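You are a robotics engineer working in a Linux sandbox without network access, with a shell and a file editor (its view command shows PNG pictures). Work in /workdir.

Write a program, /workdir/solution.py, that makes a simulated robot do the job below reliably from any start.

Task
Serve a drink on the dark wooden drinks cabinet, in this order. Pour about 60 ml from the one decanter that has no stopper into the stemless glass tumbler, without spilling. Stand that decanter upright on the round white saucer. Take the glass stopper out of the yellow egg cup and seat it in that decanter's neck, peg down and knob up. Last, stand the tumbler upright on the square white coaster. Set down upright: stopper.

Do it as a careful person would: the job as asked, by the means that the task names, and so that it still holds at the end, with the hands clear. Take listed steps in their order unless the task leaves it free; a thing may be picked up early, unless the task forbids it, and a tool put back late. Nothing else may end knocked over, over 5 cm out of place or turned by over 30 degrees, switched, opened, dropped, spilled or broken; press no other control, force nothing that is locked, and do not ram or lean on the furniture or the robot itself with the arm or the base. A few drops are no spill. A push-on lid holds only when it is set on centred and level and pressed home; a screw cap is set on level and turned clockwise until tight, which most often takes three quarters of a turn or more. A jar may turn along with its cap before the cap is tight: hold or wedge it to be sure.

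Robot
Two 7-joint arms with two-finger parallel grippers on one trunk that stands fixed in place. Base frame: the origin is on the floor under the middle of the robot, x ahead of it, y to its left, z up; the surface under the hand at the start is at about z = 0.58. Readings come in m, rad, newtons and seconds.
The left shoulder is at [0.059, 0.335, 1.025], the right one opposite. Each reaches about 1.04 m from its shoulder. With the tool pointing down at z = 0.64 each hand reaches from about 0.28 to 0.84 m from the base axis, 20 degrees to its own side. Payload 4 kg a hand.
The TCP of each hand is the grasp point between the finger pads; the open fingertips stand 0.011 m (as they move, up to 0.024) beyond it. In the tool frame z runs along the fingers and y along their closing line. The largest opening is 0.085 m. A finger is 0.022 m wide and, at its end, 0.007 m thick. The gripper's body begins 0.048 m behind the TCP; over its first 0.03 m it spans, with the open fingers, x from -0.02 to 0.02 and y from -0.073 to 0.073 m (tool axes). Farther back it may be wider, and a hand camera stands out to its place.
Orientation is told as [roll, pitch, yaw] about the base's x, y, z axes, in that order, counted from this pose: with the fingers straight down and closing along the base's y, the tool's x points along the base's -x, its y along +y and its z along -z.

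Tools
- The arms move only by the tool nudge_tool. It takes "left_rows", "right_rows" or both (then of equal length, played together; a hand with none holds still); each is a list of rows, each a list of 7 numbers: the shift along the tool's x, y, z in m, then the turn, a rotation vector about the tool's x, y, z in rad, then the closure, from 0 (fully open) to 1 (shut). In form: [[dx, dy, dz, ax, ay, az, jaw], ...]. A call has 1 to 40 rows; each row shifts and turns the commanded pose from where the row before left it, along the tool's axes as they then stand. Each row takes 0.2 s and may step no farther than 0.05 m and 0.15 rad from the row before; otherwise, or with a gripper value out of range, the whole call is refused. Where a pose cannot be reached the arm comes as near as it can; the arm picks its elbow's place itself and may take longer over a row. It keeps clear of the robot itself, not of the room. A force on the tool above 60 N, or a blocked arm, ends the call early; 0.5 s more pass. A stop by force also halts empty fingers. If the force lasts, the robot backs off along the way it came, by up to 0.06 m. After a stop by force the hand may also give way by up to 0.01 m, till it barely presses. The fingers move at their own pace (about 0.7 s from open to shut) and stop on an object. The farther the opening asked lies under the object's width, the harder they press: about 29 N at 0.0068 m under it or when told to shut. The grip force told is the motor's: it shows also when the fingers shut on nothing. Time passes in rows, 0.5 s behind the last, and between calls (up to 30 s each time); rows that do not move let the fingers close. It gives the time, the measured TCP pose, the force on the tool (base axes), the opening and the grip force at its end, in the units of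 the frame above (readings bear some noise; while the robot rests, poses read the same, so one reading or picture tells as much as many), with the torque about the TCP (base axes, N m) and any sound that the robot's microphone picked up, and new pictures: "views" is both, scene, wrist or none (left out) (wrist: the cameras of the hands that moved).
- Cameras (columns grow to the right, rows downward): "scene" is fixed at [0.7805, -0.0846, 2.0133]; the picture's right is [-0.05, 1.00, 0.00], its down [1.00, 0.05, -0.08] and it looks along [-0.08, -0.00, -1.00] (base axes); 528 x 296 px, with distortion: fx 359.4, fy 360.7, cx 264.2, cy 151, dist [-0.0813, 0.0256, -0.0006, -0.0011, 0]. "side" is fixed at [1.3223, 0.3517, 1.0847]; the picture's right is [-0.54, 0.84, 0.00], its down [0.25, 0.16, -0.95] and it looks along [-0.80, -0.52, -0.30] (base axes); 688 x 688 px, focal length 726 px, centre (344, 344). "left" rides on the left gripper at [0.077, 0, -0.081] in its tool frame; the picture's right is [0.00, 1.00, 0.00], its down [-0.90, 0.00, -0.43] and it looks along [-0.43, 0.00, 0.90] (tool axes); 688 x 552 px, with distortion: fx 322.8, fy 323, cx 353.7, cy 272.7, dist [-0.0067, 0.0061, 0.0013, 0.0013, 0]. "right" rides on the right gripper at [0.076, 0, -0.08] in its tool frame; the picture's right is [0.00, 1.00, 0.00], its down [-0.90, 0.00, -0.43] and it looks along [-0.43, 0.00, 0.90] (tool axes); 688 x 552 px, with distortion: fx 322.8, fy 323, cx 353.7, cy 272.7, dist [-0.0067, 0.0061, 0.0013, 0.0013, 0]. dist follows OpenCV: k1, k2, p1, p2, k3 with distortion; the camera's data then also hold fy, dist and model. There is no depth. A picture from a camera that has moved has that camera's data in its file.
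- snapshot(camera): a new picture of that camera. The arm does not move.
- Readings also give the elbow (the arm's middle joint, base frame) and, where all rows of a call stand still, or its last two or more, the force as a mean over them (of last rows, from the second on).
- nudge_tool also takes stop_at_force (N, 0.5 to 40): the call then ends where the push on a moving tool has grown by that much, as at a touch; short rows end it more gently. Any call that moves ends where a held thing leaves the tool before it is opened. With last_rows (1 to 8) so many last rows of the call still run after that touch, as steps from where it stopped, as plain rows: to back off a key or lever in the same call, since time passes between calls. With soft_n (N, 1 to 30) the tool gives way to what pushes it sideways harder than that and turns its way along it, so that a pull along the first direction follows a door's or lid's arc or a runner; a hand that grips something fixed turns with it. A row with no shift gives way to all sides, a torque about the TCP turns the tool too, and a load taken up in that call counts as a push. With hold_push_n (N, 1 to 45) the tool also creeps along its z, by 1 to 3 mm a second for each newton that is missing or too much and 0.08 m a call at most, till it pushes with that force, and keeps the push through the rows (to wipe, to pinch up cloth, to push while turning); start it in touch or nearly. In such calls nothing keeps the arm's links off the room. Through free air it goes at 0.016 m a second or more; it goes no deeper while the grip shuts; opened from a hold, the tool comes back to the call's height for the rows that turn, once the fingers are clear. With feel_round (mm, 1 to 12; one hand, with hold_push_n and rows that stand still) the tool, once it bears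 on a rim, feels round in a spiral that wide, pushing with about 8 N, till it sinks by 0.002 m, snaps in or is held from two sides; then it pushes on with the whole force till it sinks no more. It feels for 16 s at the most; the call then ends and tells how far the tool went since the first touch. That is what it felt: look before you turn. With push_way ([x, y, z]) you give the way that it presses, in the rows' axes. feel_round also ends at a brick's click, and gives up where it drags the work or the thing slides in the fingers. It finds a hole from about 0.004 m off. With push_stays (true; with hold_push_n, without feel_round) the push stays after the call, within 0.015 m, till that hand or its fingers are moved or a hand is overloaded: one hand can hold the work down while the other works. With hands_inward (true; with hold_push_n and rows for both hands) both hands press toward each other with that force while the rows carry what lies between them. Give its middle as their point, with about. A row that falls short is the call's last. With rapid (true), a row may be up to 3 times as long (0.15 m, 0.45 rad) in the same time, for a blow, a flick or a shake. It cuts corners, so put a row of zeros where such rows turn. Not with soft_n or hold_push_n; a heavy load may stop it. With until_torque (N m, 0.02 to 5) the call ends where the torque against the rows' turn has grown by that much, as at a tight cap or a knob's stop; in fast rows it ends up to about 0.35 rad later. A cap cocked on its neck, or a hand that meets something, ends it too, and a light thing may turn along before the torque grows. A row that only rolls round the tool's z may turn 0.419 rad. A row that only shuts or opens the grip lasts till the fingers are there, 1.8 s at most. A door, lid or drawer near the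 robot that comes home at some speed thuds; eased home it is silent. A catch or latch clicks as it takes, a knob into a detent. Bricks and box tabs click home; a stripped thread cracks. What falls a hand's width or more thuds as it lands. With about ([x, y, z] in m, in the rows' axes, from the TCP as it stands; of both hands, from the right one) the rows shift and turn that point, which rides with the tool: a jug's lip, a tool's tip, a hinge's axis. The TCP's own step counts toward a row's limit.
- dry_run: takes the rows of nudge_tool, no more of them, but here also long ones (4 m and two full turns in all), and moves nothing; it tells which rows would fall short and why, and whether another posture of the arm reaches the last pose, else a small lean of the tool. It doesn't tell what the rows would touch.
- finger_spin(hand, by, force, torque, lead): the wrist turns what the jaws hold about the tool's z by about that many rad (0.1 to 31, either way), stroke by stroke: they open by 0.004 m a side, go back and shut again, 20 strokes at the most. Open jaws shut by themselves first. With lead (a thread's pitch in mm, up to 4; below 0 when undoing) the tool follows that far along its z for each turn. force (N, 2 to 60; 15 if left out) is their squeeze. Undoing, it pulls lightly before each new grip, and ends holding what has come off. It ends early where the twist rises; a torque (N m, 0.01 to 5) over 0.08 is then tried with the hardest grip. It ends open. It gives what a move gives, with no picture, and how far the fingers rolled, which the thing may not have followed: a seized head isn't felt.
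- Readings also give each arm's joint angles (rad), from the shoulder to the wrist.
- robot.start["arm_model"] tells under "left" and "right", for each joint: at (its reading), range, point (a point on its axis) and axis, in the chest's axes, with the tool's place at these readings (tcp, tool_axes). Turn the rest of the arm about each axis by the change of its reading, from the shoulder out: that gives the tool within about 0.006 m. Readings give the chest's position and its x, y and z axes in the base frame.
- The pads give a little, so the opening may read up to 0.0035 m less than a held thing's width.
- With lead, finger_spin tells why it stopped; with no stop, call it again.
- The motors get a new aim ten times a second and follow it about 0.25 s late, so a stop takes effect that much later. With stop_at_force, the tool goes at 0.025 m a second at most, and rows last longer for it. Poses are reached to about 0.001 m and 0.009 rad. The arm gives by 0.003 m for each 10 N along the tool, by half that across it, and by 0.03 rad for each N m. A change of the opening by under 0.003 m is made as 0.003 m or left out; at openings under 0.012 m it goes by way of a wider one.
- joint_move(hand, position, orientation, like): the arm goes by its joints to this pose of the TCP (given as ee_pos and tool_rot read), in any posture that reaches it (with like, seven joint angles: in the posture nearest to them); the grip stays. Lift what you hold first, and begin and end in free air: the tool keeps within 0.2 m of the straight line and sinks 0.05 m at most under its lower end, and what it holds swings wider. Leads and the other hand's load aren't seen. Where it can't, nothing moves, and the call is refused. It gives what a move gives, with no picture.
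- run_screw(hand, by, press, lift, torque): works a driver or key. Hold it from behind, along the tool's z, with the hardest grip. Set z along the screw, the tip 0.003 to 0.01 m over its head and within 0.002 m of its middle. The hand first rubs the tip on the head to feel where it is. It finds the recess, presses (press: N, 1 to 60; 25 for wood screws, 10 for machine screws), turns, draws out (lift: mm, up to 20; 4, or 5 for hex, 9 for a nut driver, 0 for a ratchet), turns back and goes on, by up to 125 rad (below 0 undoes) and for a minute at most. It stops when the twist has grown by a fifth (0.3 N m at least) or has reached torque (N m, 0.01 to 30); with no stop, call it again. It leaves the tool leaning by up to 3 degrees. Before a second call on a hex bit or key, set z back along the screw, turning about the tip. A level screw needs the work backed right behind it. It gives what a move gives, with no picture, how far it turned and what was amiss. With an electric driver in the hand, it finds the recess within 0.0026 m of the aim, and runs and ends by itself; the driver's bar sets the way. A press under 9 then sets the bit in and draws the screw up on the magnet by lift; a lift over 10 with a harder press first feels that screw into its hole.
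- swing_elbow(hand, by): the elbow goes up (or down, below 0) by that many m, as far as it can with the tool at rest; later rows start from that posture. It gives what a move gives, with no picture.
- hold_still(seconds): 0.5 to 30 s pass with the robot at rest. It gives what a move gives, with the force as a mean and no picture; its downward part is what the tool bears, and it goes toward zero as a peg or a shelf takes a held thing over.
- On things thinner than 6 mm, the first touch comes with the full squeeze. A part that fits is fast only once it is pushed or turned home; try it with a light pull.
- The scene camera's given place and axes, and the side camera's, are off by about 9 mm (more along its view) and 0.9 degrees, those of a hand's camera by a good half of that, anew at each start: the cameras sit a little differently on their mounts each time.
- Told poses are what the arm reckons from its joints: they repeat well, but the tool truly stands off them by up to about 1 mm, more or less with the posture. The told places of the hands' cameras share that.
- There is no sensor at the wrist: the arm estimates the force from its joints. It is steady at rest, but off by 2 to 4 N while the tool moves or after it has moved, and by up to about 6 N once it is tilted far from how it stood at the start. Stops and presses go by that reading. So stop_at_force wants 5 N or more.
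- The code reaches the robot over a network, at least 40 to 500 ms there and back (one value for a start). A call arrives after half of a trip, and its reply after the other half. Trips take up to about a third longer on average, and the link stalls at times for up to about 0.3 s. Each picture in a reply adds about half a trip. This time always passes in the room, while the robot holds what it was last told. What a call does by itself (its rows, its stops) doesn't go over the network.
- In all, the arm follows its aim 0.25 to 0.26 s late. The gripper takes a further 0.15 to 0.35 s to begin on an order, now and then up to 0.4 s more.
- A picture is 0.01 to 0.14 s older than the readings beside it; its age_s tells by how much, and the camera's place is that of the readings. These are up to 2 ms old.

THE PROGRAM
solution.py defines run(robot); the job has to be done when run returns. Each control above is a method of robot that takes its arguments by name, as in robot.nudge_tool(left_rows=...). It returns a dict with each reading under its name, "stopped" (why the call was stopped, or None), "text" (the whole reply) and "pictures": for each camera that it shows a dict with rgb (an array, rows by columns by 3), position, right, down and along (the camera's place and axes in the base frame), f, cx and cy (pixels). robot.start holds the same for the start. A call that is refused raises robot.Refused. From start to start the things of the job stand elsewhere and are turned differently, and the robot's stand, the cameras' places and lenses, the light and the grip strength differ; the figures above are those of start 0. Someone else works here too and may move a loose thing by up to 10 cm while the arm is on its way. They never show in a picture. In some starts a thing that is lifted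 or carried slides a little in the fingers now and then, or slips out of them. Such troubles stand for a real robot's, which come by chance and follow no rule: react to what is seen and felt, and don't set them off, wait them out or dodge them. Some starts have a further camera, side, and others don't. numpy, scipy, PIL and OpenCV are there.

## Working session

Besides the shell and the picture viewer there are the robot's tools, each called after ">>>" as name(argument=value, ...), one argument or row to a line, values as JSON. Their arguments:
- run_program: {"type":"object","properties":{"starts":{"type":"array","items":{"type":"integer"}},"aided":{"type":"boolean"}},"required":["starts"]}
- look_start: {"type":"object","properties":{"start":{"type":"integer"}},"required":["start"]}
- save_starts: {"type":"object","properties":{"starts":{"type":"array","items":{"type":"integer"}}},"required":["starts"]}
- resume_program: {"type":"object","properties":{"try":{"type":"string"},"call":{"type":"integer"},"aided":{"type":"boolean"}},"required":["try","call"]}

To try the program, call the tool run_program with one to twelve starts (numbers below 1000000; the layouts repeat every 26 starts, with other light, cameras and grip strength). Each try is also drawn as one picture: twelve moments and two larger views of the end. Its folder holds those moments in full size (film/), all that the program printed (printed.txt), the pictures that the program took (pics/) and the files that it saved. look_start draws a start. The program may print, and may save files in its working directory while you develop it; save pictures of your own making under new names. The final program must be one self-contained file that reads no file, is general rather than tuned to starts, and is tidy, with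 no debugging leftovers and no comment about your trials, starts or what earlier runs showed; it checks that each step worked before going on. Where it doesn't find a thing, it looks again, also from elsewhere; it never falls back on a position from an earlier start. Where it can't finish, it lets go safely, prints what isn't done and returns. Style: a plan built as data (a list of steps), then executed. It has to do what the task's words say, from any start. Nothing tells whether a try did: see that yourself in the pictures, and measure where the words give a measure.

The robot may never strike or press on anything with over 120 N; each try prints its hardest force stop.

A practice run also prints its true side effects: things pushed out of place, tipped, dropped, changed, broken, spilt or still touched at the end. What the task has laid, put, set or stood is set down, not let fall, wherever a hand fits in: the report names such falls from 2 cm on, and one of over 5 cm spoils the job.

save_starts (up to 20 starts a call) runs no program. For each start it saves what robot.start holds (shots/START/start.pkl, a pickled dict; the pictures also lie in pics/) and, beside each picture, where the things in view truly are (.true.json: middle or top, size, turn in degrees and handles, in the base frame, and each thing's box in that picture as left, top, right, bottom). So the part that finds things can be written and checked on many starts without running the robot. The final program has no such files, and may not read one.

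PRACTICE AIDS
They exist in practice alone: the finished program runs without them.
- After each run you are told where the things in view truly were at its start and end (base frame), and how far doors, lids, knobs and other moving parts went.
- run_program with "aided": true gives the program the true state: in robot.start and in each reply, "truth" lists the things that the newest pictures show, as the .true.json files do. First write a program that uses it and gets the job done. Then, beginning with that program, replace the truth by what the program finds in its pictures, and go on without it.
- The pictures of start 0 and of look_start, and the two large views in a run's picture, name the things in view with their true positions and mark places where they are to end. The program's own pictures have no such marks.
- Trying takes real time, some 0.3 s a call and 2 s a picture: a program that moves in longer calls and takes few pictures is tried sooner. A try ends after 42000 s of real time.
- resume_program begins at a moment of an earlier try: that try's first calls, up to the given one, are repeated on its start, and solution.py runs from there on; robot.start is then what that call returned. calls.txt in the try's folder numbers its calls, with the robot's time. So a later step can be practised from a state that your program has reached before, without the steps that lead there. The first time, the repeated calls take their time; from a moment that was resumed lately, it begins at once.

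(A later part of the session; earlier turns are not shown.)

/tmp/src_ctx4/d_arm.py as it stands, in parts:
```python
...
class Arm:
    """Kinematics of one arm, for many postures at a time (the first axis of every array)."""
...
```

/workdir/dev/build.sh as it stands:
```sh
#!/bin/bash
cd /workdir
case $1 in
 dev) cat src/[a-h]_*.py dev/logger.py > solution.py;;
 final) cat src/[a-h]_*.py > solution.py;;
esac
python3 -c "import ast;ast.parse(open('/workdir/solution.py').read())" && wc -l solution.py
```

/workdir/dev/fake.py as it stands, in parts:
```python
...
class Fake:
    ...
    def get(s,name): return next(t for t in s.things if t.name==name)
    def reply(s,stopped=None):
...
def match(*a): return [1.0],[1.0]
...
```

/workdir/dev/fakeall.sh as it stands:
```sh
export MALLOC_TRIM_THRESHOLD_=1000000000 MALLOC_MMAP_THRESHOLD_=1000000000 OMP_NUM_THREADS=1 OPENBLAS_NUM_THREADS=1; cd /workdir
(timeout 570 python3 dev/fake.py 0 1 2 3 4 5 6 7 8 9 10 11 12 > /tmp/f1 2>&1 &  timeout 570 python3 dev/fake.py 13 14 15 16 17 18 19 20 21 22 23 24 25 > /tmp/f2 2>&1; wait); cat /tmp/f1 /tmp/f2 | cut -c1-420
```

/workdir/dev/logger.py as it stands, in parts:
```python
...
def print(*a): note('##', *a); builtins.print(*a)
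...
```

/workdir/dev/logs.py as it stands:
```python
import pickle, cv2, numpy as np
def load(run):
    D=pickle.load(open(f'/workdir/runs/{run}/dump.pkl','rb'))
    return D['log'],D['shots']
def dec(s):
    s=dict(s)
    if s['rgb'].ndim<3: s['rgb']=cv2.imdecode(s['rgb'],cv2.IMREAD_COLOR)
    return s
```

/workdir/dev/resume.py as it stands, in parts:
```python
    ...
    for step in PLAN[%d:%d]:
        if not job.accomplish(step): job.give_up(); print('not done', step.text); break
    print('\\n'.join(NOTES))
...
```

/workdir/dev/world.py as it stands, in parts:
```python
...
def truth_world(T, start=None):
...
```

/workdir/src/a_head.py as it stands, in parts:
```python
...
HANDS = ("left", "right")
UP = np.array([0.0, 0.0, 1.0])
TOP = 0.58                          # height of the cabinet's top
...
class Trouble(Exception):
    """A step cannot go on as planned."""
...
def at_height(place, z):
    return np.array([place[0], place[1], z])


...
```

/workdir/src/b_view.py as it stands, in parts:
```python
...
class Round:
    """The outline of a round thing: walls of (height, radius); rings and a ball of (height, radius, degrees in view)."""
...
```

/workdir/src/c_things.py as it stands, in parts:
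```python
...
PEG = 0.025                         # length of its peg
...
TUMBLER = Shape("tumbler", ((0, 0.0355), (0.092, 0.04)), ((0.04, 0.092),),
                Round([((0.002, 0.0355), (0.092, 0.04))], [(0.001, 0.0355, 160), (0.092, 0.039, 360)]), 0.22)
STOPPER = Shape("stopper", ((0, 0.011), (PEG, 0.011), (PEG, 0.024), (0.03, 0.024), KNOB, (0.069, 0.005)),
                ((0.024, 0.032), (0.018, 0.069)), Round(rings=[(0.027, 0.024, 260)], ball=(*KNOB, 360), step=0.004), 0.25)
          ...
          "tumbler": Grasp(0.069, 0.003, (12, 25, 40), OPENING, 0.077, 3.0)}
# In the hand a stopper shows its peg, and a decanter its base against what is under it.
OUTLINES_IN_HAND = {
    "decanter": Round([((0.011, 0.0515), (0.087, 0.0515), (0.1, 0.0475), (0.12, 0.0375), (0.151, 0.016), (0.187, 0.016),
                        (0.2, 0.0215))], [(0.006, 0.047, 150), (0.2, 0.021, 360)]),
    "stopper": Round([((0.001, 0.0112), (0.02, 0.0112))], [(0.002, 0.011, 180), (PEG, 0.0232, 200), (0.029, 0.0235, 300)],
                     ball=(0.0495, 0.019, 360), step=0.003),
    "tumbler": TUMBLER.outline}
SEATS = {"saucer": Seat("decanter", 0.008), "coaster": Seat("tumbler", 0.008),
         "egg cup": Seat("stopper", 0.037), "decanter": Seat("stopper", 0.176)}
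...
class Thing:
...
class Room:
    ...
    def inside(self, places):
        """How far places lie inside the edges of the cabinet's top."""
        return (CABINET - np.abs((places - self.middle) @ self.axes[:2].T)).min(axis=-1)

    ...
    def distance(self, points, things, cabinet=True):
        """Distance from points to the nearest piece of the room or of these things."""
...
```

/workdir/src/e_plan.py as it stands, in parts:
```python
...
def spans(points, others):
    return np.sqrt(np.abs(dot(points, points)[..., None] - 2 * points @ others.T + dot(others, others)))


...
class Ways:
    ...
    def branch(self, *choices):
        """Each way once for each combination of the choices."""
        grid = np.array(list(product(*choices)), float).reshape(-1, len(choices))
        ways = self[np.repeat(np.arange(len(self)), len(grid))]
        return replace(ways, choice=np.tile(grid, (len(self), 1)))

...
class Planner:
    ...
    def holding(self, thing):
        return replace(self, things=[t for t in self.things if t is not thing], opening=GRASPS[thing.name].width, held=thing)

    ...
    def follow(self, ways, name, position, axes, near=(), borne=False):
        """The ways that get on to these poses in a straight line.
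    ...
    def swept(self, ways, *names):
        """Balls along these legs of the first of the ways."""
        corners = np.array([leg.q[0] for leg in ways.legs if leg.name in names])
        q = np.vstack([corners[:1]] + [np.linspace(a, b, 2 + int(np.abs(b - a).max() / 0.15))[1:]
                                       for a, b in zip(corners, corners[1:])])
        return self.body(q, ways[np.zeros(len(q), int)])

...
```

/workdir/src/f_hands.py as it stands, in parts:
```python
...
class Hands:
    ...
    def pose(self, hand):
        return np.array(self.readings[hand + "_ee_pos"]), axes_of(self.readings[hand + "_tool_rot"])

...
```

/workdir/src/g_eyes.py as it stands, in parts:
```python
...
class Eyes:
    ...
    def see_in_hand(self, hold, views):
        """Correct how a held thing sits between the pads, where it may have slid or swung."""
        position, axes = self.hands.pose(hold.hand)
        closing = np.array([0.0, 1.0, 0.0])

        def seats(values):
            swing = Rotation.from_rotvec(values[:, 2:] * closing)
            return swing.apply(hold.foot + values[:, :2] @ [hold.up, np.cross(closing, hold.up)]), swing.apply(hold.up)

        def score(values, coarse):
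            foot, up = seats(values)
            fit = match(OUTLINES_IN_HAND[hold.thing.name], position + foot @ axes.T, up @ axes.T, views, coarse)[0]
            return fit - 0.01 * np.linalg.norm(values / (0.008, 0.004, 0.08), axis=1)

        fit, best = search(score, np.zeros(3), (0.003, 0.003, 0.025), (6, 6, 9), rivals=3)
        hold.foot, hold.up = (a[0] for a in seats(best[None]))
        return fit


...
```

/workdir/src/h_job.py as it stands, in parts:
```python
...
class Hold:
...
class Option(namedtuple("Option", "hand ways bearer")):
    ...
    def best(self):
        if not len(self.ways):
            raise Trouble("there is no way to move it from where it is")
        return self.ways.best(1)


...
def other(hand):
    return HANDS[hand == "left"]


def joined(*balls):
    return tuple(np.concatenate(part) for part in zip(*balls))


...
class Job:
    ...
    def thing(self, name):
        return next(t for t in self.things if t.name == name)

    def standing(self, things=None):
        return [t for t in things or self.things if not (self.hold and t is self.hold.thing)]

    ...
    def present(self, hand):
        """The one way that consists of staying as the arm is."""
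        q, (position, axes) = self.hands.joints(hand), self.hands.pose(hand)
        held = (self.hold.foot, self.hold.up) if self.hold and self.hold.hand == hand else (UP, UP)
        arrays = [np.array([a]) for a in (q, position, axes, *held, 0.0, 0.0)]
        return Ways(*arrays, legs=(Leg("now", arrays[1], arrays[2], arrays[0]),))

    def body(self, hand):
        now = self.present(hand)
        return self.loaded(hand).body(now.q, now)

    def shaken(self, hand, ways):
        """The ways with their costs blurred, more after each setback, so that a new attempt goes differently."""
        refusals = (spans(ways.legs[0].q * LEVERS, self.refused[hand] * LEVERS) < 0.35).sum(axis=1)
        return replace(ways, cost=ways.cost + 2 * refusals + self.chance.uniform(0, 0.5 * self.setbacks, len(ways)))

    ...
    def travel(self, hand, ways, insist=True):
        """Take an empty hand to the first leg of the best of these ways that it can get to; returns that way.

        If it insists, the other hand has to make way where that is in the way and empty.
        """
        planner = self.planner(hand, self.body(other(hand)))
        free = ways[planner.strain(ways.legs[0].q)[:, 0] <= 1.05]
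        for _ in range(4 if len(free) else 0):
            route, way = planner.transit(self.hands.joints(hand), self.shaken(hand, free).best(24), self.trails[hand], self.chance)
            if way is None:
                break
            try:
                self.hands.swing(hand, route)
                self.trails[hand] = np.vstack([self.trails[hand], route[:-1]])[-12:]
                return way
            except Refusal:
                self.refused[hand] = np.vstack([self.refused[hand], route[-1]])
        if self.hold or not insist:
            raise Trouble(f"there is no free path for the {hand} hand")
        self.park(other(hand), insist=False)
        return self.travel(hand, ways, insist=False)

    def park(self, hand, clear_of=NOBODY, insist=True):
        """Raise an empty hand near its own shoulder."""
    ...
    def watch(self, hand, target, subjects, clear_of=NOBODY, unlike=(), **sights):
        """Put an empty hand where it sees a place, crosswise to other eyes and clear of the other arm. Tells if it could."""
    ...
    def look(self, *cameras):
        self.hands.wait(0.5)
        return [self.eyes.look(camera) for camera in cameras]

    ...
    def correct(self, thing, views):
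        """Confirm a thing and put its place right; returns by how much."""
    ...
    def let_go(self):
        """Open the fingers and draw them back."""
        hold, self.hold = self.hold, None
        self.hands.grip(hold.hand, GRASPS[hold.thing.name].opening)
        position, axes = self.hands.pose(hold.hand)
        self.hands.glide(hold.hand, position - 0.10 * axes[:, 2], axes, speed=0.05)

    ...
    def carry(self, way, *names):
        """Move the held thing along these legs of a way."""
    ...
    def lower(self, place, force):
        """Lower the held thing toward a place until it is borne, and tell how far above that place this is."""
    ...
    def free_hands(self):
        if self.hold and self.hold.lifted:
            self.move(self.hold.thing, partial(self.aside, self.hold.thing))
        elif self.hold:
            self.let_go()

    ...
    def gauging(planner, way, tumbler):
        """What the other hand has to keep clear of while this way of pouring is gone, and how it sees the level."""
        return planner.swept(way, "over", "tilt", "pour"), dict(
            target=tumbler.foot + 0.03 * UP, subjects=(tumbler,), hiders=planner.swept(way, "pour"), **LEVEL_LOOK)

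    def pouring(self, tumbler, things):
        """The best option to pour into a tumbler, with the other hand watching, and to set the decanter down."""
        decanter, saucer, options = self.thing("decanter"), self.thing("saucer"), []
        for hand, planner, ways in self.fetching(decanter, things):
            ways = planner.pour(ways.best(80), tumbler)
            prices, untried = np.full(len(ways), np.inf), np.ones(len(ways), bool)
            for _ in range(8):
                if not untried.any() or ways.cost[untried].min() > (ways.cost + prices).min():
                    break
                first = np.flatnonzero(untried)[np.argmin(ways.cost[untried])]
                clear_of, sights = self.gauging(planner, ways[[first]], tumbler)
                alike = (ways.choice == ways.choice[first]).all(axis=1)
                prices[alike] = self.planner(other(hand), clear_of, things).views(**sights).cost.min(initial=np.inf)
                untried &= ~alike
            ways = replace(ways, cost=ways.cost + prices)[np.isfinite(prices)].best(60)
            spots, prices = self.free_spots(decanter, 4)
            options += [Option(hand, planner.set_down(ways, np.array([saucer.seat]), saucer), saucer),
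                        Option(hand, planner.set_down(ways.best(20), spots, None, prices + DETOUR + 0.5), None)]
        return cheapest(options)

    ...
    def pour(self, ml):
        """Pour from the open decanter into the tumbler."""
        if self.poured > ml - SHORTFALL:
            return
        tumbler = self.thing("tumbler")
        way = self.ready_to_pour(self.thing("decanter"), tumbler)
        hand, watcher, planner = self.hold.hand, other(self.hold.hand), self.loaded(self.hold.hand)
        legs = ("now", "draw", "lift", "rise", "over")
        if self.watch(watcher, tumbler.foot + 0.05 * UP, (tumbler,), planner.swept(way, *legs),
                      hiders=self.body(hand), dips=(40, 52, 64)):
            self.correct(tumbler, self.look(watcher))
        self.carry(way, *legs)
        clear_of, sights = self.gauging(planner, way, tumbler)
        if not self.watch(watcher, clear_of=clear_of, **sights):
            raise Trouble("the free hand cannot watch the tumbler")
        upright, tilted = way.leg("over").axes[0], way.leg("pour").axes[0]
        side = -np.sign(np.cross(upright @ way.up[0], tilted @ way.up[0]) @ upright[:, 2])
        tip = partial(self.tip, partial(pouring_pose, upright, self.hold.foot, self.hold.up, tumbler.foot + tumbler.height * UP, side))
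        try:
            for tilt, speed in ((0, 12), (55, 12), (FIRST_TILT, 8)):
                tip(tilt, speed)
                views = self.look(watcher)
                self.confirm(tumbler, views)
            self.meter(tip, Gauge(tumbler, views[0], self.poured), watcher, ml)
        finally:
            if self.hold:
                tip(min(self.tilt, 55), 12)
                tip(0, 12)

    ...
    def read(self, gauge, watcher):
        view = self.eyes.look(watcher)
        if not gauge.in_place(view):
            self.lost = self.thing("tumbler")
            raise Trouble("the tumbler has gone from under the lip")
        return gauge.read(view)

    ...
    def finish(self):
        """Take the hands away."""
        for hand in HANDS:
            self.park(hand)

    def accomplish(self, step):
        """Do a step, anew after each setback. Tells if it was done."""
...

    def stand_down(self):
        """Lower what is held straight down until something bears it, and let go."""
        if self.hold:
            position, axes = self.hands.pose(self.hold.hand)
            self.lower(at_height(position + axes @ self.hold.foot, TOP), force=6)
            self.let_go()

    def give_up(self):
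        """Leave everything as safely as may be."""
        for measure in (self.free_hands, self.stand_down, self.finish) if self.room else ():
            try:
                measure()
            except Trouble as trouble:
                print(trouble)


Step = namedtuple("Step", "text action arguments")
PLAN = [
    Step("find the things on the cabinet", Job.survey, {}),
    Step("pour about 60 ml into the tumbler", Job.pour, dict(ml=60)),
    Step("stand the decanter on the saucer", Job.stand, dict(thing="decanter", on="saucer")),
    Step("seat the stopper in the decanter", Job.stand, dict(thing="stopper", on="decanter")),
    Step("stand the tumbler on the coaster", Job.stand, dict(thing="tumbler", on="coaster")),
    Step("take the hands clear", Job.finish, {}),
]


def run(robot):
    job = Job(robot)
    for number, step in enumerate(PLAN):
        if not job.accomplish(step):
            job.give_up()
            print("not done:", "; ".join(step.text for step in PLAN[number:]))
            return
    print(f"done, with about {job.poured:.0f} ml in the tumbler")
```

View /tmp/b.png

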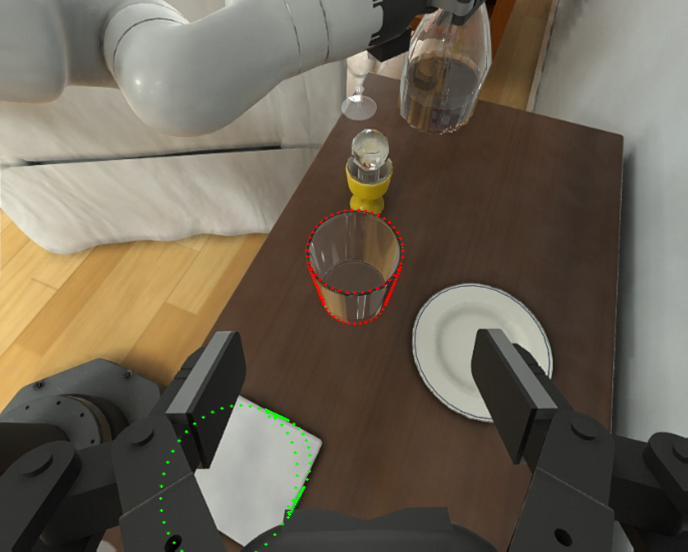

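```bash
cd /workdir && python3 - <<'E'
import re
def sub(path, old, new):
    s=open(path).read(); assert s.count(old)==1,(path,old[:50],s.count(old)); open(path,'w').write(s.replace(old,new))
sub('src/c_things.py','''# In the hand a stopper shows its peg, and a decanter its base against what is under it.
OUTLINES_IN_HAND = {
    "decanter": Round([((0.011, 0.0515), (0.087, 0.0515), (0.1, 0.0475), (0.12, 0.0375), (0.151, 0.016), (0.187, 0.016),
                        (0.2, 0.0215))], [(0.006, 0.047, 150), (0.2, 0.021, 360)]),
    "stopper": Round([((0.001, 0.0112), (0.02, 0.0112))], [(0.002, 0.011, 180), (PEG, 0.0232, 200), (0.029, 0.0235, 300)],
                     ball=(0.0495, 0.019, 360), step=0.003),
    "tumbler": TUMBLER.outline}
''','''# In the hand a stopper also shows its peg.
BARE_STOPPER = Round([((0.001, 0.0112), (0.02, 0.0112))], [(0.002, 0.011, 180), (PEG, 0.0232, 200), (0.029, 0.0235, 300)],
                     ball=(0.0495, 0.019, 360), step=0.003)
''')
sub('src/g_eyes.py','''        closing = np.array([0.0, 1.0, 0.0])
''','''        closing = np.array([0.0, 1.0, 0.0])
        outline = BARE_STOPPER if hold.thing.shape is STOPPER else hold.thing.shape.outline
''')
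sub('src/g_eyes.py','match(OUTLINES_IN_HAND[hold.thing.name], position','match(outline, position')
sub('src/h_job.py','''        If it insists, the other hand has to make way where that is in the way and empty.
''','''        If it insists, the other hand has to make way. Where that holds something, its step has to begin anew.
''')
sub('src/h_job.py','''        if self.hold or not insist:
            raise Trouble(f"there is no free path for the {hand} hand")
        self.park(other(hand), insist=False)
        return self.travel(hand, ways, insist=False)
''','''        if insist and not self.hold:
            self.park(other(hand), insist=False)
            return self.travel(hand, ways, insist=False)
        if insist:
            self.give_way()
            self.park(hand, insist=False)
        raise Trouble(f"there was no free path for the {hand} hand")

    def give_way(self):
        """Take what is held as far from the other arm as a short straight move allows, or let go if it still stands."""
        if not self.hold.lifted:
            return self.let_go()
        hand, others = self.hold.hand, self.body(other(self.hold.hand))
        planner = self.planner(hand, others).holding(self.hold.thing)
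        ways = self.present(hand).branch(*[(-0.2, -0.1, 0, 0.1, 0.2)] * 2, (0, 0.08, 0.16))
        ways = planner.follow(ways, "aside", ways.position + ways.choice, ways.axes)
        if len(ways):
            gaps = [spans(planner.body(ways.q[[i]], ways[[i]])[0], others[0]).min() for i in range(len(ways))]
            self.carry(self.shaken(hand, replace(ways, cost=ways.cost - 20 * np.array(gaps))).best(1), "aside")
''')
sub('src/h_job.py','''        legs = ("now", "draw", "lift", "rise", "over")
        if self.watch(watcher, tumbler.foot + 0.05 * UP, (tumbler,), planner.swept(way, *legs),
                      hiders=self.body(hand), dips=(40, 52, 64)):
            self.correct(tumbler, self.look(watcher))
        self.carry(way, *legs)
        clear_of, sights = self.gauging(planner, way, tumbler)
        if not self.watch(watcher, clear_of=clear_of, **sights):
            raise Trouble("the free hand cannot watch the tumbler")
''','''        legs = ("now", "draw", "lift", "rise", "over")
        coming = planner.swept(way, *legs)
        if self.watch(watcher, tumbler.foot + 0.05 * UP, (tumbler,), coming, hiders=self.body(hand), dips=(40, 52, 64)):
            self.correct(tumbler, self.look(watcher))
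        tipping, sights = self.gauging(planner, way, tumbler)
        watched = self.watch(watcher, clear_of=joined(coming, tipping), **sights)
        self.carry(way, *legs)
        if not (watched or self.watch(watcher, clear_of=tipping, **sights)):
            raise Trouble("the free hand cannot watch the tumbler")
''')
sub('src/h_job.py','''            ways = planner.pour(ways.best(80), tumbler)
''','''            ways = self.shaken(hand, planner.pour(ways.best(80), tumbler))
''')
sub('src/h_job.py','''        """Take the hands away."""
        for hand in HANDS:
            self.park(hand)
''','''        """Set down what may still be held, and take the hands away."""
        self.free_hands()
        for hand in HANDS:
            self.park(hand)
''')
s=open('src/h_job.py').read()
a=s.index('    def stand_down(self):'); b=s.index('Step = namedtuple')
s=s[:a]+'''    def stand_down(self):
        """Lower what is held straight onto the cabinet and let go. Over anything else it is safer in the hand."""
        position, axes = self.hands.pose(self.hold.hand)
        place, radius = at_height(position + axes @ self.hold.foot, TOP), self.hold.thing.shape.bulk[0][0]
        free = self.room.distance(place[None] + 0.004 * UP, self.standing(), cabinet=False)[0] > radius
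        if not (free and self.room.inside(place) > radius and self.lower(place, force=6) < 0.015):
            raise Trouble(f"the {self.hold.thing.name} cannot be let go safely")
        self.let_go()

    def give_up(self, closing):
        """Leave everything as safely as may be, by the closing step if that can be done."""
        self.lost = None
        if self.room and not self.accomplish(closing) and self.hold:
            self.accomplish(Step("stand down what is held", Job.stand_down, {}))


'''+s[b:]
s=s.replace("            job.give_up()\n","            job.give_up(PLAN[-1])\n")
open('src/h_job.py','w').write(s)
E
sed -i 's/job.give_up();/job.give_up(PLAN[-1]);/' dev/resume.py; grep -n "OUTLINES_IN_HAND\|give_up" -r src dev; cat dev/fake.py
```

```text
src/h_job.py:622:    def give_up(self, closing):
src/h_job.py:644:            job.give_up(PLAN[-1])
dev/resume.py:24:        if not job.accomplish(step): job.give_up(PLAN[-1]); print('not done', step.text); break
# kinematic stand-in robot with perfect eyes, for the job logic. args: layouts; env MOVE=seed moves one thing on the way
import sys, os, glob, time, builtins, numpy as np
sys.path.insert(0,'/workdir/dev'); import truth
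for _f in sorted(glob.glob('/workdir/src/[a-h]_*.py')): exec(compile(open(_f).read(),_f,'exec'))
exec(open('/workdir/dev/world.py').read())
class Fake:
    class Refused(Exception): pass
    def __init__(s,i,seed):
        s.start,T=truth.load(i); s.room,s.things=truth_world(T); s.rng=np.random.default_rng([i,seed])
        s.arms={h:Arm(s.start['arm_model'][h],np.array(s.start['chest position'])) for h in HANDS}
        s.q={h:np.array(s.start[h+'_joint angles']) for h in HANDS}; s.w=dict.fromkeys(HANDS,0.085); s.held=None; s.n=0
        s.victim=s.get(s.rng.choice(['decanter','tumbler','saucer','coaster'])) if seed else None
    def get(s,name): return next(t for t in s.things if t.name==name)
    def reply(s,stopped=None):
        r=dict(stopped=stopped,t=s.n); s.n+=1
        for h in HANDS:
            p,R=s.arms[h].pose(s.q[h]); r.update({h+'_ee_pos':p,h+'_tool_rot':angles_of(R),h+'_joint angles':s.q[h],h+'_gripper_width':s.w[h],h+'_ft_force':0,h+'_grip_force':0})
            v=s.victim
            if v and apart(p,v.foot)<0.11 and p[2]<TOP+0.3 and not (s.held and s.held[1] is v):
                for _ in range(200):
                    f=v.foot+s.rng.uniform(0.04,0.1)*level(s.rng.uniform(0,360)); r0=v.shape.bulk[0][0]
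                    if s.room.inside(f)>r0+0.01 and apart(f,p)>0.1 and s.room.distance(f[None]+0.004*UP,[t for t in s.things if t is not v],cabinet=False)[0]>r0+0.015:
                        print('MOVED',v.name); v.foot=f; break
                s.victim=None
        return r
    def hold_still(s,seconds): return s.reply()
    def joint_move(s,hand,position,orientation,like): s.q[hand]=np.array(like); return s.reply()
    def nudge_tool(s,left_rows=None,right_rows=None,stop_at_force=None):
        h='left' if left_rows else 'right'; rows=left_rows or right_rows; assert len(rows)<=40
        p,R=s.arms[h].pose(s.q[h])
        for r in rows:
            assert np.linalg.norm(r[:3])<=0.05 and np.linalg.norm(r[3:6])<=0.15,r
            p=p+R@r[:3]; R=R@turn(r[3:6]); s.q[h]=s.arms[h].approach(s.q[h][None],p[None],R[None],4)[0][0]
            if s.held and s.held[0]==h:
                t=s.held[1]; t.foot=p+R@s.held[2]
                z=max([TOP]+[b.seat[2] for b in s.things if b.name in SEATS and SEATS[b.name].rider==t.name and apart(b.foot,t.foot)<0.02])
                if stop_at_force and t.foot[2]<z+0.002: t.foot[2]=z; return s.reply('touch')
            if r[6]==1 and not s.held:
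                for t in s.things:
                    if t.name in GRASPS and apart(t.foot,p)<0.015 and abs(t.foot[2]+GRASPS[t.name].height-p[2])<0.015: s.held=(h,t,(t.foot-p)@R); s.w[h]=GRASPS[t.name].width
            elif r[6]<1:
                if s.held and s.held[0]==h: s.held=None
                s.w[h]=0.085*(1-r[6])
        return s.reply()
class Sight:
    def __init__(s,eye): s.eye=eye; s.hiders=[]
    def hidden_by(s,h): return s
def match(*a): return [1.0],[1.0]
class Eyes:
    def __init__(s,hands): s.hands=hands; s.f=hands.robot; s.room=s.f.room
    def look(s,c): return Sight(camera_place(*s.hands.pose(c)) if c in HANDS else 2*UP)
    def find_cabinet(s,views): return s.room
    def find_all(s,views): print('views',len(views)); return [Thing(t.shape,t.foot.copy()) for t in s.f.things]
    def place(s,shape,views,about,reach,others=()):
        f=s.f.get(shape.name).foot
        return (1.0,f.copy()) if apart(f,about)<reach+0.005 and abs(f[2]-about[2])<0.004 else (0.0,about)
    def see_in_hand(s,*a): pass
    def under_neck(s,views,foot,reach): return foot
def meter(self,tip,g,w,ml): tip(105,10); self.poured=60
Job.meter=meter; Gauge=lambda *a:None
def spy(name,say):
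    old=getattr(Job,name)
    def f(self,*a,**k):
        r=old(self,*a,**k); t=say(self,r,*a)
        if t: print(t)
        return r
    setattr(Job,name,f)
spy('take',lambda j,r,hand,thing,way:f'{hand[0].upper()}:{thing.name[:3]} {way.cost[0]:.1f}')
spy('put',lambda j,r,way,b:f'>{b.name[:3] if b else "cab"}')
spy('watch',lambda j,r,*a:None if r else 'NOWATCH')
for i in [int(a) for a in sys.argv[1:]] or range(26):
    out=[]; print=lambda *a:out.append(' '.join(map(str,a)))
    f=Fake(i,int(os.environ.get('MOVE',0))); t=time.time(); run(f)
    print=builtins.print
    print(i,f.n,round(time.time()-t),' '.join(o if ': ' not in o or o.startswith('not') else '['+o.split(': ',1)[1][:48]+']' for o in out if not o.startswith('done')),flush=True)
```

```bash
cd /workdir && python3 - <<'E'
s=open('src/h_job.py').read()
a=s.index('    def stand_down(self):'); b=s.index('Step = namedtuple')
s=s[:a]+'''    def stand_down(self):
        """Lower what is held straight onto the cabinet and let go. Over anything else it is safer in the hand."""
        if self.hold:
            position, axes = self.hands.pose(self.hold.hand)
            place, radius = at_height(position + axes @ self.hold.foot, TOP), self.hold.thing.shape.bulk[0][0]
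            free = self.room.distance(place[None] + 0.004 * UP, self.standing(), cabinet=False)[0]
            if min(free, self.room.inside(place)) < radius or self.lower(place, force=6) > 0.015:
                raise Trouble(f"the {self.hold.thing.name} cannot be let go safely")
            self.let_go()
        self.finish()

    def give_up(self, ways_out):
        """Leave everything as safely as may be, by the first of these steps that can be done."""
        for step in ways_out if self.room else ():
            self.lost = None
            if self.accomplish(step):
                return


'''+s[b:]
s=s.replace("job.give_up(PLAN[-1])","job.give_up(WAYS_OUT)")
s=s.replace('''    Step("take the hands clear", Job.finish, {}),
]
''','''    Step("take the hands clear", Job.finish, {}),
]
WAYS_OUT = [PLAN[-1], Step("stand down what is held", Job.stand_down, {})]
''')
open('src/h_job.py','w').write(s)
E
sed -i 's/job.give_up(PLAN\[-1\]);/job.give_up(WAYS_OUT);/' dev/resume.py
cat > /tmp/t70.py <<'E'
import sys
src=open('/workdir/dev/fake.py').read().split('for i in [int(a)')[0]
exec(src)
import logs
L,S=logs.load('022_start70')
for upto in (45,55):
  for mode in ('job','out'):
    st={}
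    for l in L[:upto+1]: st.update(l[3])
    s=[s for s in S if s['call']==50][0]
    f=Fake(18,0); f.start=L[0][3]; f.arms={h:Arm(f.start['arm_model'][h],np.array(f.start['chest position'])) for h in HANDS}
    f.room,f.things=truth_world(s['known'])
    f.q={h:np.array(st[h+'_joint angles']) for h in HANDS}; h,n,foot,up=s['hold']; f.w[h]=0.032; f.held=(h,f.get(n),foot)
    j=Job(f); j.hands.readings.update(f.reply()); j.hands.closure[h]=1; j.room=f.room; j.things=[Thing(t.shape,t.foot.copy()) for t in f.things]
    j.hold=Hold(h,j.thing(n),foot,up,0.032,None,upto>50)
    print('==',upto,mode)
    if mode=='job': print([j.accomplish(p) for p in PLAN[1:3]])
    else: j.give_up(WAYS_OUT); print(j.hold, f.get(n).foot)
E
OMP_NUM_THREADS=1 timeout 500 python3 /tmp/t70.py
```

```text
== 45 job
stand the decanter on the saucer: there was no free path for the right hand
>sau
[True, True]
== 45 out
None [0.71049543 0.7601856  0.58053897]
== 55 job
pour about 60 ml into the tumbler: there was no free path for the right hand
>sau
[True, True]
== 55 out
take the hands clear: there was no free path for the right hand
>cab
None [0.4784912  0.32533851 0.57988838]
```

```bash
cd /workdir && bash dev/fakeall.sh; dev/build.sh final; awk 'length>130{print FILENAME": "FNR": "length}' src/*.py | wc -l; awk 'length>120' solution.py | wc -l; python3 -m pyflakes solution.py 2>&1 | head; python3 - <<'E'
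import re,collections
s=open('/workdir/solution.py').read()
names=set(re.findall(r'^\s*def (\w+)',s,re.M))|set(re.findall(r'^([A-Z_]{3,})\b',s,re.M))|set(re.findall(r'import (\w+)',s))
print([n for n in names if len(re.findall(r'\b'+n+r'\b',s))<2])
E
```

```text
0 134 10 views 9 R:dec 4.2 >sau R:sto 0.8 >dec L:tum 0.3 >coa
1 136 12 views 9 R:dec 4.9 >sau L:sto 0.5 >dec L:tum 1.4 >coa
2 123 11 views 9 NOWATCH L:dec 3.2 >sau L:sto 0.7 NOWATCH NOWATCH >dec L:tum 0.3 NOWATCH NOWATCH >coa
3 159 53 views 9 L:dec 7.9 >cab R:dec 0.4 >sau L:sto 0.6 >dec L:tum 0.3 >coa
4 128 10 views 9 NOWATCH L:dec 1.9 >sau NOWATCH L:sto 0.8 NOWATCH NOWATCH >dec L:tum 0.3 >coa
5 134 16 views 9 L:dec 4.8 >sau L:sto 0.5 >dec L:tum 0.3 >coa
6 128 24 views 9 R:dec 8.3 >sau R:sto 0.6 >dec R:tum 0.3 >coa
7 184 40 views 9 R:tum 13.5 >cab L:dec 8.6 >cab R:dec 0.5 >sau L:sto 1.0 >dec L:tum 1.0 >coa
8 131 40 views 9 R:dec 9.4 >sau R:sto 0.5 >dec L:tum 3.6 >coa
9 124 13 views 9 NOWATCH R:dec 7.1 NOWATCH >sau R:sto 0.5 >dec R:tum 0.3 NOWATCH NOWATCH >coa
10 128 12 views 9 R:dec 4.9 >sau R:sto 0.5 >dec L:tum 0.3 >coa
11 137 36 views 9 R:dec 7.7 >sau L:sto 0.5 >dec L:tum 1.6 >coa
12 127 13 views 9 L:dec 1.7 >sau L:sto 0.6 >dec R:tum 1.6 >coa
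13 131 11 views 9 R:dec 3.4 >sau R:sto 0.5 >dec L:tum 0.3 >coa
14 150 35 views 9 L:tum 7.1 >cab L:dec 1.1 >sau L:sto 0.5 >dec R:tum 0.3 >coa
15 134 15 views 9 R:dec 7.1 >sau R:sto 0.5 >dec L:tum 0.2 >coa
16 134 13 views 9 R:dec 4.6 >sau R:sto 0.5 >dec L:tum 0.4 >coa
17 135 14 views 9 R:dec 3.4 >sau R:sto 0.7 >dec L:tum 0.2 >coa
18 135 14 views 9 NOWATCH L:dec 4.2 >sau L:sto 0.8 >dec R:tum 0.5 >coa
19 152 35 views 9 R:tum 11.4 >cab L:dec 5.5 >sau R:sto 0.6 >dec L:tum 0.5 >coa
20 138 11 views 9 R:dec 3.5 >sau L:sto 0.6 >dec L:tum 1.0 >coa
21 127 10 views 9 L:dec 4.4 >sau L:sto 0.5 >dec L:tum 0.7 >coa
22 163 41 views 9 L:dec 10.7 >cab R:dec 0.5 >sau L:sto 0.5 >dec L:tum 0.6 >coa
23 129 30 views 9 R:dec 8.9 >sau L:sto 0.9 >dec R:tum 1.9 NOWATCH NOWATCH >coa
24 139 14 views 9 R:dec 6.0 >sau L:sto 0.6 >dec L:tum 0.3 >coa
25 128 15 views 9 NOWATCH L:dec 2.3 >sau R:sto 0.8 >dec R:tum 0.3 >coa
1849 solution.py
4
33
python3.13: No module named pyflakes
['__getitem__', 'numpy', '__len__']
```

>>> run_program(
  starts=[76,77,78,79,80,81,82,85,96,100],
)

```text
start 76: the program ran to its end; ended at 1189 s after 581 calls; force stops 0; side effects: none; picture: runs/023_start76/film.png
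truly, at the start (base frame, m): sherry decanter middle [0.938, -0.002, 0.681], turned -45.0 degrees; tumbler middle [0.571, -0.012, 0.626], turned -39.0 degrees; saucer top [0.711, -0.268, 0.585], turned -53.0 degrees; sherry decanter stopper middle [0.714, 0.064, 0.651], turned -45.0 degrees; marble coaster middle [0.521, -0.16, 0.584], turned 21.0 degrees; brandy decanter stopper middle [0.538, -0.382, 0.801], turned -45.0 degrees; port decanter stopper middle [0.424, -0.495, 0.771], turned -45.0 degrees; brandy decanter middle [0.538, -0.382, 0.686], turned -45.0 degrees; sherry glass middle [0.435, -0.237, 0.635], turned -45.0 degrees; port decanter middle [0.424, -0.495, 0.671], turned -45.0 degrees; sherry glass middle [0.336, -0.435, 0.635], turned -45.0 degrees; blue-rimmed saucer middle [0.711, -0.268, 0.589], turned -53.0 degrees
truly, at the end (base frame, m): sherry decanter middle [0.702, -0.29, 0.689], turned -113.0 degrees; tumbler middle [0.571, -0.012, 0.626], turned -39.0 degrees; saucer top [0.7, -0.289, 0.585], turned -55.0 degrees; sherry decanter stopper middle [0.704, -0.291, 0.799], turned -77.0 degrees; marble coaster middle [0.521, -0.16, 0.584], turned 21.0 degrees; brandy decanter stopper middle [0.538, -0.382, 0.801], turned -45.0 degrees; port decanter stopper middle [0.424, -0.495, 0.771], turned -45.0 degrees; brandy decanter middle [0.538, -0.382, 0.686], turned -45.0 degrees; sherry glass middle [0.435, -0.237, 0.635], turned -45.0 degrees; port decanter middle [0.424, -0.495, 0.671], turned -45.0 degrees
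truly, parts that move: left glass slider slides from 0 (shut) to 360 (open) mm: 0 at the start, 0 to 0 on the way, 0 at the end
stand the decanter on the saucer: the right arm did not get there: it took another posture
stand the decanter on the saucer: the saucer is off its place
seat the stopper in the decanter: the stopper is not to be seen in its place
seat the stopper in the decanter: the stopper did not come between the fingers
seat the stopper in the decanter: the stopper did not come between the fingers
seat the stopper in the decanter: the stopper did not come between the fingers
seat the stopper in the decanter: the stopper did not come between the fingers
seat the stopper in the decanter: the stopper did not come between the fingers
seat the stopper in the decanter: the stopper did not come between the fingers
seat the stopper in the decanter: the stopper did not come between the fingers
not done: seat the stopper in the decanter; stand the tumbler on the coaster; take the hands clear

start 77: the program ran to its end; ended at 471 s after 251 calls; force stops 0; side effects: none; picture: runs/023_start77/film.png
truly, at the start (base frame, m): sherry decanter middle [0.797, 0.607, 0.681], turned 8.0 degrees; tumbler middle [0.508, 0.25, 0.626], turned 133.0 degrees; saucer top [0.778, 0.155, 0.585], turned -45.0 degrees; sherry decanter stopper middle [0.56, 0.4, 0.651], turned 0.0 degrees; marble coaster middle [0.535, 0.037, 0.584], turned -146.0 degrees; sherry glass middle [0.53, 0.493, 0.635], turned 0.0 degrees; egg cup middle [0.56, 0.4, 0.611], turned 0.0 degrees
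truly, at the end (base frame, m): sherry decanter middle [0.78, 0.158, 0.688], turned -24.0 degrees; tumbler middle [0.535, 0.036, 0.634], turned 122.0 degrees; saucer top [0.778, 0.155, 0.585], turned -45.0 degrees; sherry decanter stopper middle [0.782, 0.164, 0.798], turned -29.0 degrees; marble coaster middle [0.535, 0.037, 0.584], turned -146.0 degrees; brandy decanter stopper middle [0.75, -0.04, 0.801], turned 0.0 degrees; port decanter stopper middle [0.75, -0.2, 0.771], turned 0.0 degrees; sherry glass middle [0.53, -0.077, 0.635], turned 0.0 degrees; sherry glass middle [0.53, 0.493, 0.635], turned 0.0 degrees; egg cup middle [0.56, 0.4, 0.611], turned 0.0 degrees
truly, parts that move: left glass slider slides from 0 (shut) to 360 (open) mm: 0 at the start, 0 to 0 on the way, 0 at the end; right glass slider slides from 0 (shut) to 360 (open) mm: 0 at the start, 0 to 0 on the way, 0 at the end
done, with about 62 ml in the tumbler

start 78: the program ran to its end; ended at 649 s after 333 calls; force stops 0; side effects: none; picture: runs/023_start78/film.png
truly, at the start (base frame, m): sherry decanter middle [0.967, -0.073, 0.681], turned -141.0 degrees; tumbler middle [0.658, -0.01, 0.626], turned -29.0 degrees; saucer top [0.772, -0.256, 0.585], turned 59.0 degrees; sherry decanter stopper middle [0.75, 0.029, 0.651], turned -45.0 degrees; marble coaster middle [0.572, -0.194, 0.584], turned 104.0 degrees; brandy decanter stopper middle [0.573, -0.417, 0.801], turned -45.0 degrees; port decanter stopper middle [0.46, -0.53, 0.771], turned -45.0 degrees; sherry glass middle [0.474, -0.276, 0.635], turned -45.0 degrees; brandy decanter middle [0.573, -0.417, 0.686], turned -45.0 degrees
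truly, at the end (base frame, m): sherry decanter middle [0.773, -0.254, 0.689], turned 163.0 degrees; tumbler middle [0.571, -0.193, 0.634], turned -77.0 degrees; saucer top [0.772, -0.256, 0.585], turned 59.0 degrees; sherry decanter stopper middle [0.777, -0.252, 0.799], turned -75.0 degrees; marble coaster middle [0.572, -0.194, 0.584], turned 104.0 degrees; brandy decanter stopper middle [0.573, -0.417, 0.801], turned -45.0 degrees; port decanter stopper middle [0.46, -0.53, 0.771], turned -45.0 degrees; brandy decanter middle [0.573, -0.417, 0.686], turned -45.0 degrees; sherry glass middle [0.474, -0.276, 0.635], turned -45.0 degrees; port decanter middle [0.46, -0.53, 0.671], turned -45.0 degrees
truly, parts that move: left glass slider slides from 0 (shut) to 360 (open) mm: 0 at the start, 0 to 0 on the way, 0 at the end
stand the tumbler on the coaster: the left hand did not get there: stopped in row 8 (left hand): the held thing left the tool; the commanded pose is now the measured one
stand the tumbler on the coaster: the tumbler slipped out of the fingers
stand the tumbler on the coaster: the left hand did not get there: stopped in row 8 (left hand): the held thing left the tool; the commanded pose is now the measured one
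stand the tumbler on the coaster: the tumbler slipped out of the fingers
done, with about 57 ml in the tumbler

start 79: the program ran to its end; ended at 1307 s after 660 calls; force stops 0; side effects: saucer was pushed out of place; picture: runs/023_start79/film.png
truly, at the start (base frame, m): sherry decanter middle [0.89, 0.044, 0.681], turned -53.0 degrees; tumbler middle [0.614, -0.08, 0.626], turned 36.0 degrees; saucer top [0.68, -0.252, 0.585], turned 12.0 degrees; sherry decanter stopper middle [0.75, 0.028, 0.651], turned -45.0 degrees; marble coaster middle [0.484, -0.315, 0.584], turned 31.0 degrees; brandy decanter stopper middle [0.573, -0.417, 0.801], turned -45.0 degrees; port decanter stopper middle [0.46, -0.53, 0.771], turned -45.0 degrees; brandy decanter middle [0.573, -0.417, 0.686], turned -45.0 degrees; sherry glass middle [0.408, -0.21, 0.635], turned -45.0 degrees
truly, at the end (base frame, m): sherry decanter middle [0.629, -0.307, 0.688], turned -84.0 degrees; tumbler middle [0.483, -0.316, 0.634], turned -9.0 degrees; saucer top [0.626, -0.304, 0.585], turned 8.0 degrees; sherry decanter stopper middle [0.634, -0.311, 0.798], turned -69.0 degrees; marble coaster middle [0.484, -0.315, 0.584], turned 31.0 degrees; brandy decanter stopper middle [0.573, -0.417, 0.801], turned -45.0 degrees; port decanter stopper middle [0.46, -0.53, 0.771], turned -45.0 degrees; brandy decanter middle [0.573, -0.417, 0.686], turned -45.0 degrees; sherry glass middle [0.408, -0.21, 0.635], turned -45.0 degrees; port decanter middle [0.46, -0.53, 0.671], turned -45.0 degrees; blue-rimmed saucer middle [0.626, -0.304, 0.589], turned 8.0 degrees
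truly, parts that move: left glass slider slides from 0 (shut) to 360 (open) mm: 0 at the start, 0 to 0 on the way, 0 at the end; right glass slider slides from 0 (shut) to 360 (open) mm: 0 at the start, 0 to 0 on the way, 0 at the end
stand the decanter on the saucer: the decanter does not stand on the saucer
stand the decanter on the saucer: the saucer is off its place
done, with about 57 ml in the tumbler

start 80: the program ran to its end; ended at 474 s after 270 calls; force stops 0; side effects: none; picture: runs/023_start80/film.png
truly, at the start (base frame, m): sherry decanter middle [0.754, 0.697, 0.681], turned 90.0 degrees; tumbler middle [0.788, 0.463, 0.626], turned 139.0 degrees; saucer top [0.787, 0.256, 0.585], turned -99.0 degrees; sherry decanter stopper middle [0.56, 0.5, 0.651], turned 0.0 degrees; marble coaster middle [0.512, 0.197, 0.584], turned 130.0 degrees; brandy decanter stopper middle [0.75, 0.06, 0.801], turned 0.0 degrees; sherry glass middle [0.578, 0.09, 0.635], turned 0.0 degrees
truly, at the end (base frame, m): sherry decanter middle [0.786, 0.258, 0.689], turned 45.0 degrees; tumbler middle [0.518, 0.202, 0.634], turned 173.0 degrees; saucer top [0.787, 0.256, 0.585], turned -99.0 degrees; sherry decanter stopper middle [0.785, 0.262, 0.799], turned -40.0 degrees; marble coaster middle [0.512, 0.197, 0.584], turned 131.0 degrees
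truly, parts that move: left glass slider slides from 0 (shut) to 360 (open) mm: 0 at the start, 0 to 0 on the way, 0 at the end; right glass slider slides from 0 (shut) to 360 (open) mm: 0 at the start, 0 to 0 on the way, 0 at the end
seat the stopper in the decanter: the stopper is not to be seen in its place
done, with about 60 ml in the tumbler

start 81: the program ran to its end; ended at 614 s after 283 calls; force stops 0; side effects: none; picture: runs/023_start81/film.png
truly, at the start (base frame, m): sherry decanter middle [0.943, 0.031, 0.681], turned 141.0 degrees; tumbler middle [0.507, -0.075, 0.626], turned 105.0 degrees; saucer top [0.702, -0.273, 0.585], turned 129.0 degrees; sherry decanter stopper middle [0.749, 0.099, 0.651], turned -45.0 degrees; marble coaster middle [0.651, 0.039, 0.584], turned 22.0 degrees; brandy decanter stopper middle [0.573, -0.346, 0.801], turned -45.0 degrees; port decanter stopper middle [0.46, -0.459, 0.771], turned -45.0 degrees; sherry glass middle [0.479, -0.21, 0.635], turned -45.0 degrees; brandy decanter middle [0.573, -0.346, 0.686], turned -45.0 degrees; egg cup middle [0.749, 0.099, 0.611], turned -45.0 degrees; sherry glass middle [0.38, -0.408, 0.635], turned -45.0 degrees; port decanter middle [0.46, -0.459, 0.671], turned -45.0 degrees
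truly, at the end (base frame, m): sherry decanter middle [0.702, -0.273, 0.688], turned 105.0 degrees; tumbler middle [0.653, 0.041, 0.634], turned 123.0 degrees; saucer top [0.701, -0.273, 0.585], turned 128.0 degrees; sherry decanter stopper middle [0.702, -0.273, 0.798], turned -70.0 degrees; marble coaster middle [0.651, 0.039, 0.584], turned 22.0 degrees; brandy decanter stopper middle [0.573, -0.346, 0.801], turned -45.0 degrees; sherry glass middle [0.479, -0.21, 0.635], turned -45.0 degrees
truly, parts that move: right glass slider slides from 0 (shut) to 360 (open) mm: 0 at the start, 0 to 0 on the way, 0 at the end; left glass slider slides from 0 (shut) to 360 (open) mm: 0 at the start, 0 to 0 on the way, 0 at the end
done, with about 59 ml in the tumbler

start 82: the program ran to its end; ended at 664 s after 307 calls; force stops 0; side effects: none; picture: runs/023_start82/film.png
truly, at the start (base frame, m): sherry decanter middle [0.767, 0.628, 0.681], turned -13.0 degrees; tumbler middle [0.55, 0.329, 0.626], turned 129.0 degrees; saucer top [0.78, 0.376, 0.585], turned -50.0 degrees; sherry decanter stopper middle [0.56, 0.55, 0.651], turned 0.0 degrees; marble coaster middle [0.526, 0.17, 0.584], turned -3.0 degrees; sherry glass middle [0.53, 0.068, 0.635], turned 0.0 degrees; sherry glass middle [0.53, 0.638, 0.635], turned 0.0 degrees; brandy decanter stopper middle [0.75, 0.11, 0.801], turned 0.0 degrees; port decanter stopper middle [0.75, -0.05, 0.771], turned 0.0 degrees
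truly, at the end (base frame, m): sherry decanter middle [0.783, 0.385, 0.688], turned -27.0 degrees; tumbler middle [0.526, 0.17, 0.634], turned 109.0 degrees; saucer top [0.783, 0.384, 0.585], turned -50.0 degrees; sherry decanter stopper middle [0.786, 0.386, 0.798], turned -31.0 degrees; marble coaster middle [0.526, 0.17, 0.584], turned -3.0 degrees; sherry glass middle [0.53, 0.638, 0.635], turned 0.0 degrees; port decanter stopper middle [0.75, -0.05, 0.771], turned 0.0 degrees; egg cup middle [0.56, 0.55, 0.611], turned 0.0 degrees; sherry glass middle [0.6, -0.142, 0.635], turned 0.0 degrees
truly, parts that move: left glass slider slides from 0 (shut) to 360 (open) mm: 0 at the start, 0 to 0 on the way, 0 at the end; right glass slider slides from 0 (shut) to 360 (open) mm: 0 at the start, 0 to 0 on the way, 0 at the end
done, with about 61 ml in the tumbler

start 85: the program ran to its end; ended at 633 s after 338 calls; force stops 0; side effects: none; picture: runs/023_start85/film.png
truly, at the start (base frame, m): sherry decanter middle [0.972, 0.131, 0.681], turned 12.0 degrees; tumbler middle [0.941, -0.041, 0.626], turned 56.0 degrees; saucer top [0.767, -0.293, 0.585], turned 141.0 degrees; sherry decanter stopper middle [0.785, 0.064, 0.651], turned -45.0 degrees; marble coaster middle [0.558, -0.252, 0.584], turned -139.0 degrees; brandy decanter stopper middle [0.608, -0.382, 0.801], turned -45.0 degrees; port decanter stopper middle [0.495, -0.495, 0.771], turned -45.0 degrees; sherry glass middle [0.456, -0.223, 0.635], turned -45.0 degrees; brandy decanter middle [0.608, -0.382, 0.686], turned -45.0 degrees; sherry glass middle [0.357, -0.421, 0.635], turned -45.0 degrees; port decanter middle [0.495, -0.495, 0.671], turned -45.0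 degrees
truly, at the end (base frame, m): sherry decanter middle [0.769, -0.295, 0.689], turned 10.0 degrees; tumbler middle [0.556, -0.251, 0.634], turned 1.0 degrees; saucer top [0.767, -0.293, 0.585], turned 141.0 degrees; sherry decanter stopper middle [0.772, -0.297, 0.799], turned -85.0 degrees; marble coaster middle [0.558, -0.252, 0.584], turned -139.0 degrees; brandy decanter stopper middle [0.608, -0.382, 0.801], turned -45.0 degrees; sherry glass middle [0.456, -0.223, 0.635], turned -45.0 degrees
truly, parts that move: left glass slider slides from 0 (shut) to 360 (open) mm: 0 at the start, 0 to 0 on the way, 0 at the end
seat the stopper in the decanter: the stopper is not to be seen in its place
done, with about 58 ml in the tumbler

start 96: the program ran to its end; ended at 498 s after 253 calls; force stops 0; side effects: none; picture: runs/023_start96/film.png
truly, at the start (base frame, m): sherry decanter middle [0.71, 0.76, 0.681], turned -177.0 degrees; tumbler middle [0.469, 0.477, 0.626], turned -143.0 degrees; saucer top [0.676, 0.352, 0.585], turned -137.0 degrees; sherry decanter stopper middle [0.46, 0.602, 0.651], turned -1.0 degrees; marble coaster middle [0.4, 0.193, 0.584], turned 1.0 degrees; brandy decanter stopper middle [0.65, 0.16, 0.801], turned 0.0 degrees; port decanter stopper middle [0.65, 0.0, 0.771], turned 0.0 degrees; egg cup middle [0.46, 0.599, 0.611], turned 0.0 degrees; sherry glass middle [0.484, 0.76, 0.635], turned 0.0 degrees; sherry glass middle [0.484, 0.19, 0.635], turned 0.0 degrees; sherry glass middle [0.554, -0.02, 0.635], turned 0.0 degrees
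truly, at the end (base frame, m): sherry decanter middle [0.677, 0.353, 0.688], turned 152.0 degrees; tumbler middle [0.401, 0.19, 0.634], turned -171.0 degrees; saucer top [0.676, 0.352, 0.585], turned -137.0 degrees; sherry decanter stopper middle [0.68, 0.356, 0.799], turned -35.0 degrees; marble coaster middle [0.4, 0.193, 0.584], turned 1.0 degrees; port decanter stopper middle [0.65, 0.0, 0.771], turned 0.0 degrees; brandy decanter stopper middle [0.65, 0.16, 0.801], turned 0.0 degrees; sherry glass middle [0.554, -0.02, 0.635], turned 0.0 degrees; port decanter middle [0.65, 0.0, 0.671], turned 0.0 degrees; sherry glass middle [0.484, 0.76, 0.635], turned 0.0 degrees
truly, parts that move: right glass slider slides from 0 (shut) to 360 (open) mm: 0 at the start, 0 to 0 on the way, 0 at the end; left glass slider slides from 0 (shut) to 360 (open) mm: 0 at the start, 0 to 0 on the way, 0 at the end
done, with about 60 ml in the tumbler

start 100: the program ran to its end; ended at 526 s after 274 calls; force stops 0; side effects: none; picture: runs/023_start100/film.png
truly, at the start (base frame, m): sherry decanter middle [0.981, 0.118, 0.681], turned 95.0 degrees; tumbler middle [0.615, -0.039, 0.626], turned 81.0 degrees; saucer top [0.714, -0.263, 0.585], turned 31.0 degrees; sherry decanter stopper middle [0.785, 0.064, 0.651], turned -45.0 degrees; marble coaster middle [0.535, -0.211, 0.584], turned -137.0 degrees; brandy decanter stopper middle [0.608, -0.382, 0.801], turned -45.0 degrees; sherry glass middle [0.439, -0.24, 0.635], turned -45.0 degrees; port decanter stopper middle [0.495, -0.495, 0.771], turned -45.0 degrees; brandy decanter middle [0.608, -0.382, 0.686], turned -45.0 degrees; sherry glass middle [0.34, -0.438, 0.635], turned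 -45.0 degrees; port decanter middle [0.495, -0.495, 0.671], turned -45.0 degrees; blue-rimmed saucer middle [0.714, -0.263, 0.589], turned 31.0 degrees
truly, at the end (base frame, m): sherry decanter middle [0.715, -0.263, 0.689], turned 60.0 degrees; tumbler middle [0.534, -0.211, 0.634], turned 7.0 degrees; saucer top [0.715, -0.263, 0.585], turned 32.0 degrees; sherry decanter stopper middle [0.715, -0.264, 0.799], turned -65.0 degrees; marble coaster middle [0.535, -0.211, 0.584], turned -137.0 degrees
truly, parts that move: left glass slider slides from 0 (shut) to 360 (open) mm: 0 at the start, 0 to 0 on the way, 0 at the end; right glass slider slides from 0 (shut) to 360 (open) mm: 0 at the start, 0 to 0 on the way, 0 at the end
done, with about 58 ml in the tumbler
```

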